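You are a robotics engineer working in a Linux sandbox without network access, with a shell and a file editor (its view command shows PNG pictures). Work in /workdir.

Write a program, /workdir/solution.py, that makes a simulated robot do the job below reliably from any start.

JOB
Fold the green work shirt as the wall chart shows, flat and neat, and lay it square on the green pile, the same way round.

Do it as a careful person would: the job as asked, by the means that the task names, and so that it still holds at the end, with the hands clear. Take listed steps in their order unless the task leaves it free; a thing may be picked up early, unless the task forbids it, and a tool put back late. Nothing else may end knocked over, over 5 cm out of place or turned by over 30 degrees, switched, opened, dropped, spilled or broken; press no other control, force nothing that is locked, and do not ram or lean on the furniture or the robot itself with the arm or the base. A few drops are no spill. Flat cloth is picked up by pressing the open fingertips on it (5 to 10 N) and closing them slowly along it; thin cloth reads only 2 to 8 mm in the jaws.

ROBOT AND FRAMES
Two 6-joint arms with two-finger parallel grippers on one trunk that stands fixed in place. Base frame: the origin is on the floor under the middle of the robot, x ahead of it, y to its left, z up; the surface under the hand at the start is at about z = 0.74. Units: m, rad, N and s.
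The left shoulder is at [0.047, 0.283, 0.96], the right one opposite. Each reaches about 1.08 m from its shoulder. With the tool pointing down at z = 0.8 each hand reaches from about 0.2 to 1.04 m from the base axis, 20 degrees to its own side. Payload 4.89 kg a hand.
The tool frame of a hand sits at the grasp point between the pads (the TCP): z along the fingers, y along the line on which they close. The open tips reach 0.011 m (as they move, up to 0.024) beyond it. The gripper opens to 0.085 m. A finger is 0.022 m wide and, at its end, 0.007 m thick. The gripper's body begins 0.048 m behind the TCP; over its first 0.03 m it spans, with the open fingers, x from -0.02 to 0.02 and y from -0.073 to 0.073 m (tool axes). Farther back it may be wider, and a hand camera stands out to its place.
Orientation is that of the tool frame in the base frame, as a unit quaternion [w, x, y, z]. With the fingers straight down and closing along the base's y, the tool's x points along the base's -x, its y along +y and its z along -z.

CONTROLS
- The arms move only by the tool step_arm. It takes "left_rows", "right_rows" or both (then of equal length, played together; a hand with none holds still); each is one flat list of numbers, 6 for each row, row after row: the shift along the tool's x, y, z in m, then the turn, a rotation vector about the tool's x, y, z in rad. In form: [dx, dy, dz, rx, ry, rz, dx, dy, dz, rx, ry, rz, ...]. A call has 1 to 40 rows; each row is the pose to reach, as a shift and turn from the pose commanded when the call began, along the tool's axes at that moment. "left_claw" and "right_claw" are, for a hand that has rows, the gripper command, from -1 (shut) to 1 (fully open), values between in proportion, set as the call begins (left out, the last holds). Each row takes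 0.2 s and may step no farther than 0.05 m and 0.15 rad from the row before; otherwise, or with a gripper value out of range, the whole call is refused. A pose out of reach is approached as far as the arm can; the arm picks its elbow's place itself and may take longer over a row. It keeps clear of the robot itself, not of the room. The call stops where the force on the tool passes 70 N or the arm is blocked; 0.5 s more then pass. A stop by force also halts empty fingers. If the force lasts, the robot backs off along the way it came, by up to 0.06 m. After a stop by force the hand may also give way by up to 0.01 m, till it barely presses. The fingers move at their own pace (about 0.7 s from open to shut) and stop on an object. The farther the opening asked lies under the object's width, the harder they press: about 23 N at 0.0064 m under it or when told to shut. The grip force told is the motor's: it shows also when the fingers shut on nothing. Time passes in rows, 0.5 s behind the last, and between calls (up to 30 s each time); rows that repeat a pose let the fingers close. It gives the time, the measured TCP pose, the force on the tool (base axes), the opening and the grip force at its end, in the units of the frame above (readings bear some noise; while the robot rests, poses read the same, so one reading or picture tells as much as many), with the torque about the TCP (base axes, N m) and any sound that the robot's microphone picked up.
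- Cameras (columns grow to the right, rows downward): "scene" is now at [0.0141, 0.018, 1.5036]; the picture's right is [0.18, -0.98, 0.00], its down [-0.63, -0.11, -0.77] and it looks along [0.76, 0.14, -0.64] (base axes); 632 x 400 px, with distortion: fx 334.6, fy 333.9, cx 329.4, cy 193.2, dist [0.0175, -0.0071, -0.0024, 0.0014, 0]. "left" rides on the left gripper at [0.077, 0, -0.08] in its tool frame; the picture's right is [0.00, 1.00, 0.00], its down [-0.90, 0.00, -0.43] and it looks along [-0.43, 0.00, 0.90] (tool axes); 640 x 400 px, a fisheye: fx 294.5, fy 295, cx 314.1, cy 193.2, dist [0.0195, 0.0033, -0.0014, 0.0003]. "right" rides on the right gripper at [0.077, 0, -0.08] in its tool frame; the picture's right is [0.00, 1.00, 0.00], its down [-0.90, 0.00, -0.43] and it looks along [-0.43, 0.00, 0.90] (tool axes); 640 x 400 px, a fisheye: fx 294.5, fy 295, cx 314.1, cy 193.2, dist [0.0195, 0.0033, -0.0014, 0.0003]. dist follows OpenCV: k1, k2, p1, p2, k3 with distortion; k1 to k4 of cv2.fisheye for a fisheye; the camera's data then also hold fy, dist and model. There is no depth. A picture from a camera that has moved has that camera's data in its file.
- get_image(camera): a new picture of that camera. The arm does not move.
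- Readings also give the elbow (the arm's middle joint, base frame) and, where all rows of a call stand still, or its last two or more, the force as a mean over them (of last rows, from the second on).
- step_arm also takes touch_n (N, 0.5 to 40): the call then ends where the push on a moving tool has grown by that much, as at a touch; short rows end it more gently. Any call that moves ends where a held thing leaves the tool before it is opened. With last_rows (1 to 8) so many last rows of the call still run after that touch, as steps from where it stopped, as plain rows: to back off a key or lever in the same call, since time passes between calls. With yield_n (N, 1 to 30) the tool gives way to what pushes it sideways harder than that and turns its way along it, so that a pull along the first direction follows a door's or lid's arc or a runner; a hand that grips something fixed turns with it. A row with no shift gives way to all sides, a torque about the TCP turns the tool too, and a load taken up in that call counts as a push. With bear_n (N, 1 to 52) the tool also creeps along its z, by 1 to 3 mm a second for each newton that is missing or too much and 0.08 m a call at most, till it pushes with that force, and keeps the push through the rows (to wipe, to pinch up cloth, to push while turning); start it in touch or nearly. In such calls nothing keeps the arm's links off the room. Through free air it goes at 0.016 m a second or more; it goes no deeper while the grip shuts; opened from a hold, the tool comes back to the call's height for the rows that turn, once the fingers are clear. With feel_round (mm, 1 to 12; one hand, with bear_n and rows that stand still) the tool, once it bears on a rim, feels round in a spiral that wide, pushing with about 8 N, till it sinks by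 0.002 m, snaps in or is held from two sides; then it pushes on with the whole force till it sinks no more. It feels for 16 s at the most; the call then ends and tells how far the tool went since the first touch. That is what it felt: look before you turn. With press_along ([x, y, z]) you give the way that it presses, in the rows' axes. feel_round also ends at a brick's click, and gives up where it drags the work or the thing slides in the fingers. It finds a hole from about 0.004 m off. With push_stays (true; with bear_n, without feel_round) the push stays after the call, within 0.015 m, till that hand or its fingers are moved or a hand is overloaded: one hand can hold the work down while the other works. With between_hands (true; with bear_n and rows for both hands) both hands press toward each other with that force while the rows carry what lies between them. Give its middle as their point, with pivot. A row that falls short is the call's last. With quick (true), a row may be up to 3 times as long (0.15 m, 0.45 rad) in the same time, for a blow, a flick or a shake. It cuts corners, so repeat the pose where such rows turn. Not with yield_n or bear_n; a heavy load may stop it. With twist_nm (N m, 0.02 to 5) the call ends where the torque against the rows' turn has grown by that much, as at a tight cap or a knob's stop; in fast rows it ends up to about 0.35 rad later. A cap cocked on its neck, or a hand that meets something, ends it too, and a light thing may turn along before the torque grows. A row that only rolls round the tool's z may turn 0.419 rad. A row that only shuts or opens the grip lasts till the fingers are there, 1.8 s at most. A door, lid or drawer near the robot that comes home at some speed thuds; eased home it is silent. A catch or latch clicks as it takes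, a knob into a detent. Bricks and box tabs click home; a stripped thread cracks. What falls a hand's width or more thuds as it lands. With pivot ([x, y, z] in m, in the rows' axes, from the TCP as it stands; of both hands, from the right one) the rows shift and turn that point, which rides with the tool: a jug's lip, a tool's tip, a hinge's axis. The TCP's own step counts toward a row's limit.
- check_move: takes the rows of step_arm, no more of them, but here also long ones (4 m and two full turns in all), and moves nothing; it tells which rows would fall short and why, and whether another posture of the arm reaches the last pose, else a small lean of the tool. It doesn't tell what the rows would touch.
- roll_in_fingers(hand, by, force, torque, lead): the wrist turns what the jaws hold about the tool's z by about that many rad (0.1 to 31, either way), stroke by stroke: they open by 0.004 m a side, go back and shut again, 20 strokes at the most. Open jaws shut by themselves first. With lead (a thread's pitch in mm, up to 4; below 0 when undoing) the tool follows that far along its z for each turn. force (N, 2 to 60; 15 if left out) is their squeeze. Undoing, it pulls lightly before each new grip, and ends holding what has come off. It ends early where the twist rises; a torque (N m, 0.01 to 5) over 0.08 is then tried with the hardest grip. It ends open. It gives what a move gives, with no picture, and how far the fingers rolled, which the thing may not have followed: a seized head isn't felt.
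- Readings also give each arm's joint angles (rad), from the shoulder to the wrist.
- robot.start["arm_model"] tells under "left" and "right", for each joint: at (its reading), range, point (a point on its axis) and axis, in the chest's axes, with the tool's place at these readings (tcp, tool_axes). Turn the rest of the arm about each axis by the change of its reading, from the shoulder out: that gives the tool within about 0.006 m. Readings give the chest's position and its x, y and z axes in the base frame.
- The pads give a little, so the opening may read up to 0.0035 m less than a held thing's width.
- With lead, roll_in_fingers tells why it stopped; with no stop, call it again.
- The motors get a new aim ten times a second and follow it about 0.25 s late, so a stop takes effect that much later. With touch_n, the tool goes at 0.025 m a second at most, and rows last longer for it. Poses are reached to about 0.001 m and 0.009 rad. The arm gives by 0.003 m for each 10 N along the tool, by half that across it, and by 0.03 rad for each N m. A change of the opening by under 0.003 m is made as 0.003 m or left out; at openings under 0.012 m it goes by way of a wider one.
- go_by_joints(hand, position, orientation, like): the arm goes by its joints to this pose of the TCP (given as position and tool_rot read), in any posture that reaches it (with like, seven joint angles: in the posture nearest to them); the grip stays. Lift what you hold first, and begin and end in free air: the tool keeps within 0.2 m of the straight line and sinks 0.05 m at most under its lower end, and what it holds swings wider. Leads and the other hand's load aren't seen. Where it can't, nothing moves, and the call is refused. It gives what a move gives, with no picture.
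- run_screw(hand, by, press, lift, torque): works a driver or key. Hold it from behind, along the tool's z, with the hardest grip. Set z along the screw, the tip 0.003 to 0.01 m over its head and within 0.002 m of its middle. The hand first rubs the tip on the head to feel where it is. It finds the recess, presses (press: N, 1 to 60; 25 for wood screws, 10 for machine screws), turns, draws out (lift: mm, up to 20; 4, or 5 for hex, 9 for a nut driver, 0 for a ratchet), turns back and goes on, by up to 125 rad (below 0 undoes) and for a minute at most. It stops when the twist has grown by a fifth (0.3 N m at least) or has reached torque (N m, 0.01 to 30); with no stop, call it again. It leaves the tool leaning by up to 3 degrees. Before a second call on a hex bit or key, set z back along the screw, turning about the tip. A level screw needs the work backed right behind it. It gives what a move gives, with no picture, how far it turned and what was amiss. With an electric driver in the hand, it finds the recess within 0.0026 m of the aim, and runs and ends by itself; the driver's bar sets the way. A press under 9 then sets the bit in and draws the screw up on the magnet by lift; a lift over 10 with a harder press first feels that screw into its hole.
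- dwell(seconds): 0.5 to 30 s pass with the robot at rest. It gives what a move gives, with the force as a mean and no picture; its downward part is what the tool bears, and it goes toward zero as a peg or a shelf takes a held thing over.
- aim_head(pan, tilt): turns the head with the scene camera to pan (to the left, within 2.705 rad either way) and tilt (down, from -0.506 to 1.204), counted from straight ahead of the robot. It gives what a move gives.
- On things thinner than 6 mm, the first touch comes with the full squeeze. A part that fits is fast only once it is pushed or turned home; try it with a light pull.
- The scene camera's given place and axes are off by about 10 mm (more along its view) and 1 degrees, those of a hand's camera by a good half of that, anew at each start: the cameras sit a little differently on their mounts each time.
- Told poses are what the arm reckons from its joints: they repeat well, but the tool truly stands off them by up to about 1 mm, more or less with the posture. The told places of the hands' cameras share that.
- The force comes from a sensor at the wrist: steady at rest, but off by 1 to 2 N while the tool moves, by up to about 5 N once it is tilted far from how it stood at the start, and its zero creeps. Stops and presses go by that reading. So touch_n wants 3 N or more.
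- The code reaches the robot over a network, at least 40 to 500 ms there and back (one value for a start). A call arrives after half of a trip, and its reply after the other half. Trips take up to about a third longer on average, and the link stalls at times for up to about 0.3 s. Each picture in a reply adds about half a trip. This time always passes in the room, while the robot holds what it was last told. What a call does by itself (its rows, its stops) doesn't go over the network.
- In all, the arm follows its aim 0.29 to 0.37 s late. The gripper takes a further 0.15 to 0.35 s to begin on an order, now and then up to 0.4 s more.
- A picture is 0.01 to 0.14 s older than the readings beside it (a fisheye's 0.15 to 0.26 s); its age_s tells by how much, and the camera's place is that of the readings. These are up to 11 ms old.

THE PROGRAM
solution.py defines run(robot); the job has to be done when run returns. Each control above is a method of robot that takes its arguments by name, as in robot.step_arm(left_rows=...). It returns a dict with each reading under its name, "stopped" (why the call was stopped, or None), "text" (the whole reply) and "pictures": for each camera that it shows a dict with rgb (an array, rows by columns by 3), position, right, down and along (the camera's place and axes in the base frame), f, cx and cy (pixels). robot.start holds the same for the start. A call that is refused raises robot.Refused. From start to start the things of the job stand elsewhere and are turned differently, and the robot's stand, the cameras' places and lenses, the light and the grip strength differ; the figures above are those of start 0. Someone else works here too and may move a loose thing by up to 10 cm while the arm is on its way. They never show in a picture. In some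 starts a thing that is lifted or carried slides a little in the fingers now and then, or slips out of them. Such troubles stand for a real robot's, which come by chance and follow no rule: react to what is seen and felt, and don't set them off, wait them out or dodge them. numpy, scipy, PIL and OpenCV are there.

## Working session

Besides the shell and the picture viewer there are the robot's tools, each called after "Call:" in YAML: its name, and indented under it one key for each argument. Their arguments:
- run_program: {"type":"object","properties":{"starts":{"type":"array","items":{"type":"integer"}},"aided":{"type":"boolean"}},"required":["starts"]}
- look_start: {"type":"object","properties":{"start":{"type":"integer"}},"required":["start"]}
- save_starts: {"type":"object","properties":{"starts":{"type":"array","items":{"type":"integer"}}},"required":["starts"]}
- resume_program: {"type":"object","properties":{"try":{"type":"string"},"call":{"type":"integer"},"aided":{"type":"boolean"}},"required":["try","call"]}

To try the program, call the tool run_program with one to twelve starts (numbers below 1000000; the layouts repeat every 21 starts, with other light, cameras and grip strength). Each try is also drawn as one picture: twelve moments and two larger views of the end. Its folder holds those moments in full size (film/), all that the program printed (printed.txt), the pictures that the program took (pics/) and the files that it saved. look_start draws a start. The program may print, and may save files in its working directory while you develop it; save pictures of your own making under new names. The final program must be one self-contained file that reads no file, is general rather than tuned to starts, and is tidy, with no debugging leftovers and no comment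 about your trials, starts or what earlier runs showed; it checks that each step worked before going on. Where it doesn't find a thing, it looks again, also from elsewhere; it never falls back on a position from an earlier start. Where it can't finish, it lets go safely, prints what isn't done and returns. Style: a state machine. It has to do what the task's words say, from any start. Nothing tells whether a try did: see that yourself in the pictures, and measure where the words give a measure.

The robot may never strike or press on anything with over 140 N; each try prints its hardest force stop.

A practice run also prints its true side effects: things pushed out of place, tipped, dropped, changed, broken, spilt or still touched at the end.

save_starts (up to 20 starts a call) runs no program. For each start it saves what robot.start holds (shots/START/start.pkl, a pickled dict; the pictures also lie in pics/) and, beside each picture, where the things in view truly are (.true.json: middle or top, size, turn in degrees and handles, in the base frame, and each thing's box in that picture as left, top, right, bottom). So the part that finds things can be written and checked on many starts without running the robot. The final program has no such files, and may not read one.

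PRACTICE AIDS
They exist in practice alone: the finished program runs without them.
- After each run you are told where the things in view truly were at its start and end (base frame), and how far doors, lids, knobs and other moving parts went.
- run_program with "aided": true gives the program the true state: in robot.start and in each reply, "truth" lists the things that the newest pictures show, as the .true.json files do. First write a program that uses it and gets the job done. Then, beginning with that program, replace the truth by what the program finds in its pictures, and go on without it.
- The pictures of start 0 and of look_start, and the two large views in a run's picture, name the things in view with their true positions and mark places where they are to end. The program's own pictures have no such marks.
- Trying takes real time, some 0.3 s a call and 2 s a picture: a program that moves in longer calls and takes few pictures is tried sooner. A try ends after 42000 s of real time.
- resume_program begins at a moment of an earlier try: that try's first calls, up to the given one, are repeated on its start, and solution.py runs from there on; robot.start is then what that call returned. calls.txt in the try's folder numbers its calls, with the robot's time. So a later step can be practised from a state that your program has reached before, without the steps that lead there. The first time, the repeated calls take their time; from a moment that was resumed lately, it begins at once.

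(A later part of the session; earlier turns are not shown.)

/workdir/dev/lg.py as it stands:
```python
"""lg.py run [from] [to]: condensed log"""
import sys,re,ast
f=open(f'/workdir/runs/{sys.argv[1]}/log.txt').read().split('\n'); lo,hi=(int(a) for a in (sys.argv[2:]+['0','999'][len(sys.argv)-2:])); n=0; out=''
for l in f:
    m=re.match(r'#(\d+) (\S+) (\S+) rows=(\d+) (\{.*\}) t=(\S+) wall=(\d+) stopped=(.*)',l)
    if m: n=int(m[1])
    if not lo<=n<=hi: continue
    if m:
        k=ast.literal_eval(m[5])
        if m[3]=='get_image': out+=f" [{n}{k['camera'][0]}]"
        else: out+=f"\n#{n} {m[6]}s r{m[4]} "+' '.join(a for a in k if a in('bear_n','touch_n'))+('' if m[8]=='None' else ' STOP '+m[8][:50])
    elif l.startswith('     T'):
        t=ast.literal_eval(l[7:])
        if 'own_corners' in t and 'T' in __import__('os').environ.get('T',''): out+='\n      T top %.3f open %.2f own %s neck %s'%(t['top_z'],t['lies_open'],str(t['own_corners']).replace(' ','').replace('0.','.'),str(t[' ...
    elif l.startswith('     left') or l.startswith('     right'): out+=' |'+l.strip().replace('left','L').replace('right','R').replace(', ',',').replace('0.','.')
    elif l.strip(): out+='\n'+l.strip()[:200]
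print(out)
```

View /workdir/pics/a.png

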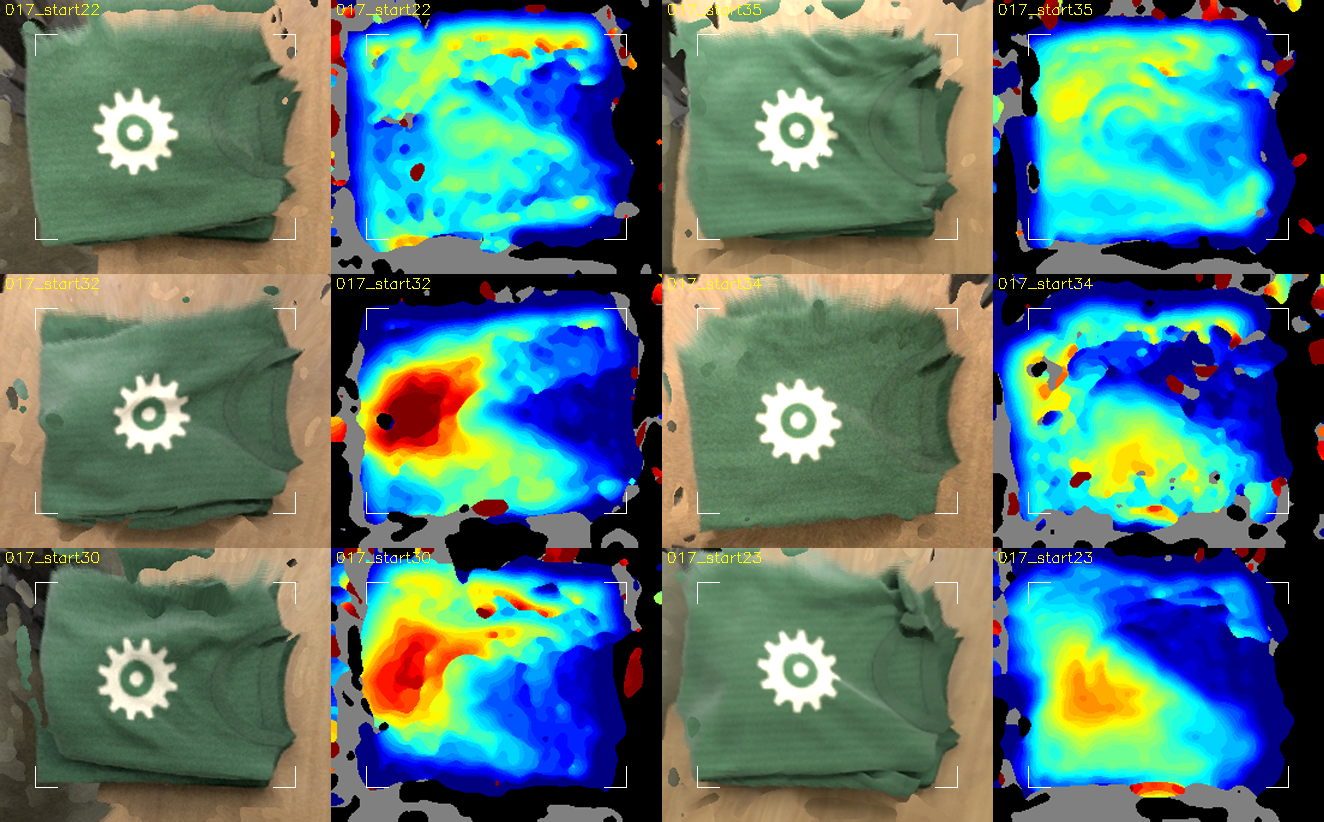

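```bash
cd /workdir/dev && for s in 22 23 30 32 35 34 21; do echo "== $s"; python lg.py 017_start$s | sed -n '/===== fold_hem_up/,/===== measure_packet/p' | grep "^#" | sed -n '2,5p' | sed 's/\[[-.0-9]*,[-.0-9]*,\([.0-9]*\)\] F \[[-.0-9]*,[-.0-9]*,/z\1 F/g; s/^#[0-9]* //; s/\[[0-9]*[slr]\]//g' | tr '\n' ';' | cut -c1-260; echo; done; for s in 26 39 28; do echo "== $s";  python lg.py 017_start$s | sed -n '/===== fold_hem_up/,$p' | sed -n '3,7p' | cut -c1-190; done
```

```text
== 22
150.0s r9  |L z.7673 F3.3] w .0403 |R z.7679 F7.9] w .0403;152.2s r1 bear_n |L z.768 F7.5] w .0029 |R z.7698 F7.1] w .004;157.2s r18  |L z.7898 F.3] w .0029 |R z.7866 F1.6] w .0036 ;

== 23
109.5s r9  |L z.7685 F6.1] w .0402 |R z.768 F4.3] w .0402;111.3s r1 bear_n |L z.7701 F7.2] w .0031 |R z.7694 F7.5] w .0027;115.8s r18  |L z.7899 F-1.5] w .0027 |R z.7865 F1.6] w .0027 ;

== 30
122.3s r9  |L z.7671 F2.9] w .0402 |R z.7669 F4.0] w .0406;123.3s r1 bear_n |L z.7667 F4.4] w .0402 |R z.7667 F4.8] w .0406;125.6s r1 bear_n |L z.7681 F6.7] w .0051 |R z.7682 F6.6] w .0035;129.9s r18  |L z.7896 F1.2] w .0047 |R z.7864 F.5] w .0035 ;

== 32
127.8s r9  |L z.7666 F2.0] w .04 |R z.7674 F3.7] w .0405;128.8s r1 bear_n |L z.7661 F4.3] w .04 |R z.7669 F4.7] w .0407;134.6s r1 bear_n |L z.7676 F6.9] w .0048 |R z.7688 F6.4] w .0055;139.2s r19  |L z.7929 F-.6] w .0044 |R z.7865 F-1.1] w .0023 ;

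== 35
126.5s r9  |L z.7672 F4.8] w .0399 |R z.7675 F1.7] w .0399;127.5s r1 bear_n |L z.7673 F4.4] w .0399 |R z.767 F4.6] w .0399;129.2s r1 bear_n |L z.7686 F8.6] w .0033 |R z.7684 F7.0] w .0036;134.0s r19  |L z.7887 F.7] w .0027 |R z.783 F.6] w .0036 ;

== 34
117.8s r9  |L z.7669 F4.8] w .0408 |R z.7669 F3.6] w .0405;119.5s r1 bear_n |L z.7685 F7.3] w .0035 |R z.7685 F6.6] w .004;123.9s r18  |L z.7893 F.0] w .0035 |R z.7847 F.1] w .004 ;

== 21
120.9s r9  |L z.7673 F6.1] w .0408 |R z.7667 F2.8] w .0399;121.9s r1 bear_n |L z.7673 F6.2] w .0408 |R z.7664 F4.1] w .0399;123.5s r1 bear_n |L z.7691 F5.9] w .0032 |R z.7677 F6.5] w .0032;127.8s r17  |L z.7893 F1.4] w .0032 |R z.7873 F-.4] w .0032 ;

== 26
pinch {'left': ([0.398, 0.321, 0.745], 0.0), 'right': ([0.587, 0.337, 0.745], 0.0)}
#64 134.1s r9  |L [.3948,.3214,.7671] F [-.5,-.2,4.8] w .04 |R [.585,.3369,.7665] F [-.6,.2,2.9] w .04
#65 135.3s r1 bear_n |L [.3949,.3213,.767] F [-.7,.7,5.6] w .04 |R [.5851,.3371,.7663] F [-.3,-.5,3.6] w .0403
#66 137.3s r1 bear_n |L [.3947,.3209,.7682] F [.0,-1.9,7.5] w .0043 |R [.5856,.3369,.7677] F [-.6,-1.6,6.7] w .0025
#67 138.7s r19  |L [.3875,.3448,.8103] F [.0,-.6,-.8] w .0043 |R [.5906,.3599,.805] F [.2,-.7,-.5] w .0025
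== 39
pinch {'left': ([0.624, 0.388, 0.745], -0.01), 'right': ([0.425, 0.374, 0.745], -0.01)}
#63 128.6s r9  |L [.6293,.3876,.7672] F [-.2,.8,6.1] w .0407 |R [.4247,.374,.767] F [-.3,.1,3.2] w .0396
#64 130.4s r1 bear_n |L [.6301,.3873,.769] F [.9,-1.0,6.3] w .0039 |R [.4252,.3739,.768] F [.1,-1.6,7.4] w .0032
#65 132.6s r19  |L [.6353,.4882,.898] F [-.1,-.4,-.4] w .0039 |R [.403,.4641,.8864] F [2.2,.5,1.3] w .0028
===== hand_over 132.6
== 28
pinch {'left': ([0.59, 0.437, 0.745], -0.01), 'right': ([0.397, 0.418, 0.745], -0.01)}
```

```bash
cd /workdir; ls src dev | head -100; wc -l src/*.py; cat build.sh
```

```text
dev:
base0.py
c1.py
c2.py
c3.py
chk_pile.py
e1.py
e2.py
e3.py
endkin.py
fake0.py
fin.py
g1.py
hang.py
hm.py
kin0.py
lg.py
mkdebug.py
mont.py
o1.py
ov.py
pm.py
reach9.py
rv.py
short.py
short2.py
src_007
src_008
src_016
stage.py
t.py
tr.py
tv.py
util.py
v1.py
v2.py
v3.py
vis0.py

src:
extra.py
s1_geom.py
s2_vision.py
s3_motion.py
s4_states.py
s9_debug.py
variants.py
    0 src/extra.py
  168 src/s1_geom.py
  369 src/s2_vision.py
  258 src/s3_motion.py
  626 src/s4_states.py
  223 src/s9_debug.py
    4 src/variants.py
 1648 total
#!/bin/bash
# build.sh [debug [run state key=value...]|final]
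cd /workdir; cat src/s1_geom.py src/s2_vision.py src/s3_motion.py src/s4_states.py > /workdir/built.py
if [ "$1" = debug ]; then shift; python dev/mkdebug.py "$@"; elif [ "$1" = final ]; then cp built.py solution.py; fi
```

```bash
cd /workdir; cat src/s1*.py src/s2*.py 2>/dev/null | head -700
```

```text
"""Fold the green work shirt as the wall chart shows and lay it square on the green pile."""
import itertools

import cv2
import numpy as np
from scipy.optimize import least_squares
from scipy.spatial.transform import Rotation

LEFT, RIGHT = 'left', 'right'
HANDS = (LEFT, RIGHT)
SIDE = {LEFT: 1.0, RIGHT: -1.0}
OTHER = {LEFT: RIGHT, RIGHT: LEFT}
TABLE = 0.74

# The shirt, measured from its hem and its middle line, and its folded size.
PRINT_AT, COLLAR_AT = 0.479, 0.665
FOLDED_WIDTH, FOLDED_LENGTH, COLLAR_TO_FOLD = 0.286, 0.36, 0.084


class Trouble(Exception):
    """A move or a grip did not come out as it should."""


class Missed(Trouble):
    """A pinch caught too little of the cloth."""


class Unlike(Exception):
    """The shirt does not lie as the next step needs it."""


def expect(condition, otherwise):
    if not condition:
        raise Unlike(otherwise)


# ---------------------------------------------------------------- geometry

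def vec(*values):
    return np.array(values, float)


def norm(v):
    return float(np.linalg.norm(v))


def unit(v):
    return np.asarray(v, float) / (norm(v) + 1e-12)


def heading(angle):
    return vec(np.cos(angle), np.sin(angle))


def angle_of(v):
    return float(np.arctan2(v[1], v[0]))


def left_of(v):
    return vec(-v[1], v[0])


def wrap(angle, period=2 * np.pi):
    return (angle + period / 2) % period - period / 2


def above(xy, height):
    """The point that lies a given height over a place on the table."""
    return vec(xy[0], xy[1], TABLE + height)


def turn(rotation_vector):
    return Rotation.from_rotvec(rotation_vector).as_matrix()


def turn_between(a, b):
    return Rotation.from_matrix(a.T @ b).as_rotvec()


def tool_frame(yaw, lean=(0.0, 0.0)):
    """Fingers down, turned by yaw, then leant so that they point along the level vector lean (rad)."""
    lean = np.asarray(lean, float)
    axis = np.stack([lean[..., 1], -lean[..., 0], 0 * lean[..., 0]], -1)
    c, s = np.cos(yaw), np.sin(yaw)
    return turn(axis) @ np.array([[-c, -s, 0], [-s, c, 0], [0, 0, -1]])


# ---------------------------------------------------------------- the arms

UPPER_ARM, FOREARM, WRIST, TOOL, WRIST_OFFSET = 0.425, 0.392, 0.100, 0.242, 0.134
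FINGERTIP = 0.023
STRETCH = 0.806
BALL_RADII = vec(0.075, 0.075, 0.06, 0.06, 0.065, 0.065, 0.05, 0.045, 0.045, 0.05, 0.05, 0.05, 0.05,
                 0.05, 0.045, 0.042, 0.04, 0.024, 0.024, 0.027, 0.012)
HUB_BALL = 12


def arm_base(hand):
    return vec(0.06, 0.42 * SIDE[hand], 0.96)


def span(hand, point):
    """Level distance of a point from the arm's base."""
    return norm(np.asarray(point)[:2] - arm_base(hand)[:2])


def farthest_x(hand, y, radius):
    """The largest x at this y that lies within a radius of the arm's base."""
    base = arm_base(hand)
    return base[0] + np.sqrt(max(radius ** 2 - (y - base[1]) ** 2, 0.0))


def arm_shape(hand, tip, frames):
    """For several tool frames at one fingertip place: balls that cover the arm, its stretch and two wrist angles."""
    s, base, up = SIDE[hand], arm_base(hand), vec(0, 0, 1)
    x, y, z = frames[:, :, 0], frames[:, :, 1], frames[:, :, 2]
    position = tip - FINGERTIP * z
    hub = position - TOOL * z
    w = hub - base
    r = np.sqrt(np.maximum(w[:, 0] ** 2 + w[:, 1] ** 2 - WRIST_OFFSET ** 2, 1e-6))
    azimuth = np.arctan2(w[:, 1], w[:, 0]) + s * np.arctan2(WRIST_OFFSET, r)
    out = np.stack([np.cos(azimuth), np.sin(azimuth), 0 * r], 1)
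    inner = s * np.stack([out[:, 1], -out[:, 0], 0 * r], 1)
    pitch = np.arctan2((z * out).sum(1), -z[:, 2])
    link = out * np.cos(pitch)[:, None] + up * np.sin(pitch)[:, None]
    a, b = r - WRIST * np.cos(pitch), w[:, 2] - WRIST * np.sin(pitch)
    stretch = np.hypot(a, b)
    bend = np.arccos(np.clip((stretch ** 2 - UPPER_ARM ** 2 - FOREARM ** 2) / (2 * UPPER_ARM * FOREARM), -1, 1))
    lift = np.arctan2(a, b) - np.arctan2(FOREARM * np.sin(bend), UPPER_ARM + FOREARM * np.cos(bend))
    elbow = base + UPPER_ARM * (out * np.sin(lift)[:, None] + up * np.cos(lift)[:, None])
    knuckle = hub - WRIST * link
    wrist = knuckle - WRIST_OFFSET * inner
    sideways = (z * inner).sum(1)
    roll = np.arctan2(-(x * np.cross(z, link)).sum(1), -(x * link).sum(1))
    balls = [base + 0 * inner] + [base + 0.137 * inner + t * (elbow - base) for t in (0, 0.3, 0.65, 1)]
    balls += [elbow + t * (wrist - elbow) for t in (0, 0.25, 0.5, 0.75, 1)]
    balls += [(wrist + knuckle) / 2, knuckle, hub - 0.02 * z, hub + 0.04 * z]
    balls += [position - d * z for d in (0.15, 0.11, 0.075)]
    balls += [position - 0.055 * z + d * y for d in (-0.04, 0.04)]
    balls += [position + 0.085 * x - 0.09 * z, position - 0.01 * z]
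    return np.stack(balls, 1), stretch, sideways, roll


class Room:
    """The table's edges, the walls and the strip that is free to work on."""

    def __init__(self):
        self.front, self.back, self.wall = 0.0, 2.0, -2.0
        self.left, self.tall, self.pile = 2.0, 2.0, None

    def right(self):
        return float(self.pile.corners()[:, 1].max())

    def ground(self, point, margin=0.035):
        """Height over the table of what lies at or close to a place."""
        return self.pile.gear.height if self.pile.covers(point[:2], margin) else 0.0

    def clearance(self, points):
        """Distance of points from the table, what stands on it, the walls and the robot's own stand."""
        x, y, z = points[..., 0], points[..., 1], points[..., 2]
        floor = TABLE + 0.025 * (y > self.left - 0.02)
        if self.pile:
            floor = floor + self.pile.gear.height * self.pile.covers(points[..., :2], 0.02)
        sign = np.stack([self.tall - y, self.front + 0.4 - x, z - TABLE - 0.23])
        stand = np.stack([x - 0.17, z - 0.8])
        return np.min([z - floor, self.back - x, y - self.wall, np.hypot(x, y) - 0.1,
                       np.linalg.norm(np.maximum(sign, 0), axis=0),
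                       np.linalg.norm(np.maximum(stand, 0), axis=0)], axis=0)


# ---------------------------------------------------------------- seeing

CELL = 0.0025
UNSEEN, BARE, GREEN, PALE, THING = range(5)
CLOTH_HEIGHT = 0.005


def cells(low, high, cell=CELL):
    """A grid of places on the table; the first index runs along x."""
    ranges = (np.arange(a, b, cell, dtype='f4') for a, b in zip(low, high))
    return np.stack(np.meshgrid(*ranges, indexing='ij'), -1)


def disc(radius):
    return cv2.getStructuringElement(cv2.MORPH_ELLIPSE, (2 * radius + 1, 2 * radius + 1))


def opened(mask, radius):
    return cv2.morphologyEx(mask.astype('u1'), cv2.MORPH_OPEN, disc(radius)) > 0


def closed(mask, radius):
    return cv2.morphologyEx(mask.astype('u1'), cv2.MORPH_CLOSE, disc(radius)) > 0


def grown(mask, radius):
    return cv2.dilate(mask.astype('u1'), disc(radius)) > 0


def blobs(mask, least):
    """The connected parts of a mask that have at least so many cells, the largest first."""
    _, labels, stats, _ = cv2.connectedComponentsWithStats(mask.astype('u1'))
    sizes = stats[1:, cv2.CC_STAT_AREA]
    return [labels == 1 + i for i in np.argsort(-sizes) if sizes[i] >= least]


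def border(mask):
    """The cells along the outer border of a mask's largest part, in order."""
    contours, _ = cv2.findContours(mask.astype('u1'), cv2.RETR_EXTERNAL, cv2.CHAIN_APPROX_NONE)
    return max(contours, key=cv2.contourArea)[:, 0]


def filled(mask):
    return cv2.fillPoly(np.zeros(mask.shape, 'u1'), [border(mask)], 1) > 0


class Box:
    """A rectangle on the table: its middle, the way its length points, its size, and any print on it."""

    def __init__(self, middle, angle, length, width, gear=None):
        self.middle, self.angle, self.length, self.width = np.asarray(middle, float), angle, length, width
        self.gear = gear
        self.along = heading(angle)
        self.across = left_of(self.along)

    def at(self, along, across):
        return self.middle + along * self.along + across * self.across

    def local(self, points):
        return (points - self.middle) @ np.array([self.along, self.across]).T

    def covers(self, points, margin=0.0):
        local = abs(self.local(points))
        return (local[..., 0] < self.length / 2 + margin) & (local[..., 1] < self.width / 2 + margin)

    def corners(self):
        return np.array([self.at(a * self.length / 2, b * self.width / 2) for a in (-1, 1) for b in (-1, 1)])

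    def following(self, gear):
        """This box, moved as its print has moved."""
        angle = self.angle + gear.angle_near(self.gear.spin) - self.gear.spin
        middle = Box(gear.middle, angle, 0.0, 0.0).at(*-self.local(self.gear.middle))
        return Box(middle, angle, self.length, self.width, gear)


class View:
    """A picture whose pixels are sorted into bare wood, green cloth and pale print."""

    def __init__(self, camera, picture, mount, wood=None):
        self.camera, self.picture = camera, picture
        self.remount(mount)
        red, green, blue = cv2.split(np.log(cv2.GaussianBlur(picture['rgb'], (0, 0), 0.8).astype('f4') + 2))
        self.light, tint = green, np.dstack([red - green, green - blue, green])
        if wood is None:
            samples = self.sample(tint, cells((0.5, -0.4), (0.9, 0.2), 0.01), 0.0).reshape(-1, 3)
            wood = np.median(samples[(samples[:, 0] > 0) & (samples[:, 2] > 4)], axis=0)
        self.wood = wood
        redder, yellower, lighter = cv2.split(tint - wood.astype('f4'))
        by_fingers = np.arange(len(green))[:, None] > picture['cy'] + 20
        self.kinds = np.select([(redder < -0.26) & (yellower > -0.25) & (green > 2.5),
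                                (abs(redder - 0.035) < 0.105) & (abs(yellower - 0.03) < 0.25) & (lighter > -0.75),
                                (redder < -0.07) & (yellower > -0.42) & (lighter > -0.35),
                                by_fingers & (lighter < -0.5)],
                               [GREEN, BARE, PALE, UNSEEN], THING).astype('u1')
        self.kinds[(self.kinds == PALE) & grown(opened(self.kinds == BARE, 1), 2)] = THING

    def pose(self, mount):
        """The camera's place and axes, given by how much it is shifted and turned on its mount."""
        axes = np.array([self.picture[name] for name in ('right', 'down', 'along')])
        return self.picture['position'] + mount[:3] @ axes, turn(mount[3:]) @ axes

    def remount(self, mount):
        self.place, self.axes = self.pose(mount)

    def pixels(self, points):
        lens, k = self.picture, np.asarray(self.picture['dist'], 'f4')
        x, y, z = np.moveaxis((points - self.place.astype('f4')) @ self.axes.T.astype('f4'), -1, 0)
        if lens['model'] == 'fisheye':
            r = np.sqrt(x * x + y * y) + 1e-9
            angle = np.arctan2(r, z)
            t, seen = angle * angle, angle < 1.05
            scale = angle * (1 + t * (k[0] + t * (k[1] + t * (k[2] + t * k[3])))) / r
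            u, v = x * scale, y * scale
        else:
            x, y = x / np.maximum(z, 1e-3), y / np.maximum(z, 1e-3)
            t = x * x + y * y
            scale, seen = 1 + t * (k[0] + t * (k[1] + t * k[4])), (z > 0) & (t < 2.2)
            u = x * scale + 2 * k[2] * x * y + k[3] * (t + 2 * x * x)
            v = y * scale + 2 * k[3] * x * y + k[2] * (t + 2 * y * y)
        return (np.where(seen, u * lens['f'] + lens['cx'], -9).astype('f4'),
                np.where(seen, v * lens['fy'] + lens['cy'], -9).astype('f4'))

    def sample(self, image, grid, height):
        """What an image of this view shows at a grid's places, at a height over the table."""
        u, v = self.pixels(np.dstack([grid, np.full(grid.shape[:2], TABLE + height, 'f4')]))
        return cv2.remap(image, u, v, cv2.INTER_NEAREST if image.dtype == np.uint8 else cv2.INTER_LINEAR)

    def lifted(self, points, height, to):
        """Where the lines of sight to points at one height pass another height."""
        over = self.place[2] - TABLE
        return self.place[:2] + (points - self.place[:2]) * ((over - to) / (over - height))

    def plan(self, grid, height):
        return self.sample(self.kinds, grid, height)


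class Eyes:
    """Takes views, with what is known about each camera's mount and colour cast."""

    def __init__(self, robot):
        self.robot = robot
        self.mounts = {camera: np.zeros(6) for camera in robot.start['pictures']}
        self.first = {camera: View(camera, picture, self.mounts[camera])
                      for camera, picture in robot.start['pictures'].items()}

    def view(self, camera):
        picture = self.robot.get_image(camera=camera)['pictures'][camera]
        return View(camera, picture, self.mounts[camera], self.first[camera].wood)


def grain(view, grid):
    """The wood's grain as a view shows it, and where it shows any."""
    steep = np.linalg.norm(grid - view.place[:2], axis=2) < 1.25 * (view.place[2] - TABLE)
    valid = (~grown(~closed(view.plan(grid, 0.0) == BARE, 1), 4) & steep).astype('f4')
    light = view.sample(view.light, grid, 0.0) * valid

    def mean(sigma):
        return cv2.GaussianBlur(light, (0, 0), sigma) / (cv2.GaussianBlur(valid, (0, 0), sigma) + 1e-6)
    return np.clip(mean(1.0) - mean(5.0), -0.03, 0.03) * valid, valid


def grain_matches(first, second, reach, half=24):
    """Patches of grain that two views share: (cell, shift in cells, weight matrix) for each."""
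    (a, a_valid), (b, b_valid) = first, second
    shared = cv2.blur(a_valid * b_valid, (2 * half, 2 * half))
    rim = half + reach
    for i, j in itertools.product(range(rim, a.shape[0] - rim, 28), range(rim, a.shape[1] - rim, 28)):
        if shared[i, j] < 0.85:
            continue
        score = cv2.matchTemplate(b[i - rim:i + rim, j - rim:j + rim], a[i - half:i + half, j - half:j + half],
                                  cv2.TM_CCOEFF_NORMED)
        p, q = np.unravel_index(score.argmax(), score.shape)
        if score[p, q] < 0.45 or min(p, q) < 1 or max(p, q) > 2 * reach - 1:
            continue
        s = score[p - 1:p + 2, q - 1:q + 2].astype(float)
        mixed = (s[0, 2] + s[2, 0] - s[0, 0] - s[2, 2]) / 4
        bend = np.array([[2 * s[1, 1] - s[0, 1] - s[2, 1], mixed], [mixed, 2 * s[1, 1] - s[1, 0] - s[1, 2]]])
        if np.linalg.eigvalsh(bend)[0] > 0.003:
            offset = np.linalg.solve(bend, [(s[2, 1] - s[0, 1]) / 2, (s[1, 2] - s[1, 0]) / 2])
            yield (i, j), vec(p, q) - reach + offset, np.linalg.cholesky(bend / (1.1 - s[1, 1])).T


def calibrate(views, mounts):
    """Find how the hand cameras really sit, so that all views agree about the wood's grain."""
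    grid = cells((0.15, -0.9), (1.25, 0.65))
    spread = np.tile(np.repeat([0.004, 0.007], 3), 2)
    for reach in (9, 4):
        grains = [grain(view, grid) for view in views]
        matches = [(m, n, grid[cell], grid[cell] + shift * CELL, weight)
                   for m, n in itertools.combinations(range(len(views)), 2)
                   for cell, shift, weight in grain_matches(grains[m], grains[n], reach)]
        if len(matches) < 10:
            return False
        m, n, here, there, weights = (np.array(column) for column in zip(*matches))
        rays = [np.array([views[v].axes @ (above(p, 0.0) - views[v].place) for v, p in zip(which, points)])
                for which, points in ((m, here), (n, there))]

        def misfit(guess):
            trial = dict(zip(HANDS, (guess * spread).reshape(2, 6)))
            places, axes = (np.array(column) for column in zip(*(v.pose(trial[v.camera]) for v in views)))
            hits = []
            for which, ray in zip((m, n), rays):
                way = np.einsum('ni,nij->nj', ray, axes[which])
                hits.append(places[which, :2] + way[:, :2] * (TABLE - places[which, 2:]) / way[:, 2:])
            return np.r_[np.einsum('nij,nj->ni', weights, (hits[0] - hits[1]) / CELL).ravel() * 2, guess * 0.5]
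        guess = np.concatenate([mounts[hand] for hand in HANDS]) / spread
        for loss in ('soft_l1', 'cauchy'):
            guess = least_squares(misfit, guess, loss=loss, max_nfev=25).x
        mounts.update(zip(HANDS, (guess * spread).reshape(2, 6)))
        for view in views:
            view.remount(mounts[view.camera])
    return True


def find_room(views, room):
    """Fill in the table's edges from where bare wood is seen."""
    grid = cells((0.05, -1.3), (1.45, 0.9), 0.005)
    bare = blobs(opened(np.any([view.plan(grid, 0.0) == BARE for view in views], axis=0), 1), 4000)
    if not bare:
        return False
    x, y = grid[:, 0, 0], grid[0, :, 1]
    rows, columns = x[bare[0].sum(1) > 50], y[bare[0].sum(0) > 12]
    room.front, room.back, room.wall = float(rows[0]), float(rows[-1]) - 0.01, float(columns[0]) + 0.02
    return True


def find_clutter(views, room):
    """Fill in where the other things on the table begin, left of the pile."""
    grid = cells((room.front + 0.025, room.right() + 0.3), (room.front + 0.66, room.right() + 1.1), 0.005)
    plans = np.array([view.plan(grid, 0.003) for view in views])
    bare = opened((plans == BARE).any(0), 1)
    cloth = grown(opened((plans == GREEN).any(0) & ~bare, 2), 6)
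    things = blobs(opened(((plans >= PALE).sum(0) >= 2) & ~bare & ~cloth, 1), 10)
    points = np.vstack([grid[thing] for thing in things] + [grid[-1, -1]])
    room.left = float(points[:, 1].min())
    room.tall = max(float(points[points[:, 0] > room.front + 0.42, 1].min()) - 0.02, room.left)


class Print:
    """The gear on a shirt's chest: its middle, its height, and its turn (to within a tooth) if it lies whole."""

    TEETH, FIRST_TOOTH, AREA = 12, -0.166, 0.0085

    def __init__(self, middle, height, spin):
        self.middle, self.height, self.spin = middle, height, spin

    def angle_near(self, angle):
        return angle + wrap(self.spin - angle, 2 * np.pi / self.TEETH)


def prints_in(view, grid, height, allowed):
    """Pale patches amid green in one view: (merit, middle, gear phase or None) for each."""
    plan = view.plan(grid, height)
    found = []
    for patch in blobs(closed(opened(plan == PALE, 1), 3), 40)[:8]:
        shape = filled(patch)
        middle, area = grid[shape].mean(0), shape.sum() * CELL ** 2
        amid = (plan[grown(shape, 5) & ~grown(shape, 2)] == GREEN).mean()
        if area < 1.6 * Print.AREA and amid > 0.3 and allowed(middle):
            spokes = grid[grown(shape, 2) & (plan == PALE)] - middle
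            phase = np.exp(1j * Print.TEETH * np.arctan2(spokes[:, 1], spokes[:, 0])).mean()
            whole = amid > 0.9 and area > 0.65 * Print.AREA and abs(phase) > 0.03
            found.append((area * amid ** 2 * (1 + 3 * whole), middle, phase if whole else None))
    return found


def find_print(views, grid, height, allowed=lambda middle: True):
    """The best print on a grid, located by all the views that show it; None if there is none."""
    seen = [(max(found, key=lambda f: f[0]), view) for view in views
            for found in [prints_in(view, grid, height, allowed)] if found]
    if not seen:
        return None
    (top, anchor, phase), _ = max(seen, key=lambda s: s[0][0])
    seen = [(f, view) for f, view in seen if f[0] > 0.3 * top and norm(f[1] - anchor) < 0.1]
    weights = np.array([f[0] / top for f, _ in seen])[:, None]

    def sightings(at):
        return np.array([view.lifted(f[1], height, at) for f, view in seen])

    def middle(at):
        return (weights * sightings(at)).sum(0) / weights.sum()
    doubt = 0.012 if phase is None else 0.002
    at = min(np.arange(0.004, 0.15, 0.002),
             key=lambda h: (weights * (sightings(h) - middle(h)) ** 2).sum() / doubt ** 2 + ((h - height) / 0.02) ** 2)
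    phases = [f[2] for f, _ in seen if f[2] is not None]
    spin = None if phase is None else np.angle(sum(phases)) / Print.TEETH - Print.FIRST_TOOTH
    return Print(middle(at), float(at), spin)


def footprint(views, grid, height):
    """Where a flat green thing of this height stands: no view sees wood at its foot or at its top."""
    plans = np.array([view.plan(grid, at) for view in views for at in (0.004, height - 0.004)])
    return opened((plans == GREEN).any(0) & ~(plans == BARE).any(0), 2)


def find_pile(views, grid):
    """The pile's top shirt as a box whose length points to the collar, with its print; None if unseen."""
    gear = find_print(views, grid, 0.04)
    if gear is None or gear.spin is None:
        return None
    grid = cells(gear.middle - 0.3, gear.middle + 0.3)
    stands = footprint(views, grid, gear.height) | (np.linalg.norm(grid - gear.middle, axis=2) < 0.09)

    def fit(box):
        return stands[box.covers(grid, -0.015)].mean() - stands[box.covers(grid, 0.05) & ~box.covers(grid, 0.02)].mean()
    pile = max((Box(gear.middle + 0.027 * heading(angle), angle, FOLDED_LENGTH, FOLDED_WIDTH, gear)
                for angle in map(gear.angle_near, (-0.52, 0.0, 0.52))), key=fit)
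    return pile if fit(pile) > 0.6 else None


class Shape:
    """The shirt's outline on the table, merged from several views, without what the pile covers or hides."""

    def __init__(self, views, room):
        pile, grid = room.pile, cells((room.front - 0.04, room.wall), (room.back, room.left + 0.25))
        plans = np.array([view.plan(grid, CLOTH_HEIGHT) for view in views])
        bare, on_pile = (plans == BARE).any(0), pile.covers(grid, 0.025)
        for plan, view in zip(plans, views):
            plan[on_pile | pile.covers(view.lifted(grid, CLOTH_HEIGHT, pile.gear.height), 0.015)] = UNSEEN
        green = opened((plans == GREEN).any(0) & ~bare, 1)
        pale = (plans == PALE).any(0) & ~bare & grown(green, 12) & (grid[..., 1] < room.left - 0.01)
        parts = blobs(opened(closed(green | pale, 2) & ~bare, 1), 1500)
        if not parts:
            raise Unlike('the shirt is not in sight')
        mask = filled(max(parts, key=lambda part: (part & green).sum()))
        columns, rows = border(mask).T
        self.views, self.grid, self.mask, self.points = views, grid, mask, grid[mask].astype(float)
        self.outline = grid[rows, columns].astype(float)
        self.free = grown(bare, 4)[rows, columns] | (abs(self.outline[:, 0] - room.front) < 0.02)
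        self.middle, self.area = self.points.mean(0), len(self.points) * CELL ** 2

    def covers(self, point):
        i, j = np.round((point - self.grid[0, 0]) / CELL).astype(int)
        return 0 <= i < self.mask.shape[0] and 0 <= j < self.mask.shape[1] and bool(self.mask[i, j])

    def find_print(self, height):
        grid = cells(self.points.min(0) - 0.08, self.points.max(0) + 0.08)
        return find_print(self.views, grid, height,
                          lambda middle: np.linalg.norm(self.points - middle, axis=1).min() < 0.02)

    def tip(self, score, reach=0.05):
        """The free outline point where a score is highest, and the way into the cloth from there."""
        values = np.where(self.free, score(self.outline), -np.inf)
        if not np.isfinite(values.max()):
            raise Unlike('no free edge of the shirt is in sight')
        best = self.outline[values.argmax()]
        point = self.outline[(values > values.max() - 0.003) & (np.linalg.norm(self.outline - best, axis=1) < 0.03)].mean(0)
        return point, unit(self.points[np.linalg.norm(self.points - point, axis=1) < reach].mean(0) - point)

    def profile(self, origin, along, outward, low, high):
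        """How far the cloth reaches outward from a line, centimetre by centimetre along it."""
        t, r = (self.outline - origin) @ along, (self.outline - origin) @ outward
        rows = []
        for at in np.arange(low, high, 0.01):
            near = np.flatnonzero(abs(t - at) < 0.005)
            if len(near) and self.free[near[r[near].argmax()]]:
                rows.append((at, r[near].max() + CELL / 2))
        return np.array(rows).reshape(-1, 2)

    def edge(self, origin, along, outward, low, high):
        """The straight line that fits such a profile: (its point abreast of the origin, its direction)."""
        t, r = self.profile(origin, along, outward, low, high).T
        if len(t) < 6:
            raise Unlike('an edge of the shirt is not in sight')
        i, j = np.triu_indices(len(t), len(t) // 3)
        slope = np.median((r[j] - r[i]) / (t[j] - t[i]))
        return origin + outward * np.median(r - slope * t), unit(along + slope * outward)
```

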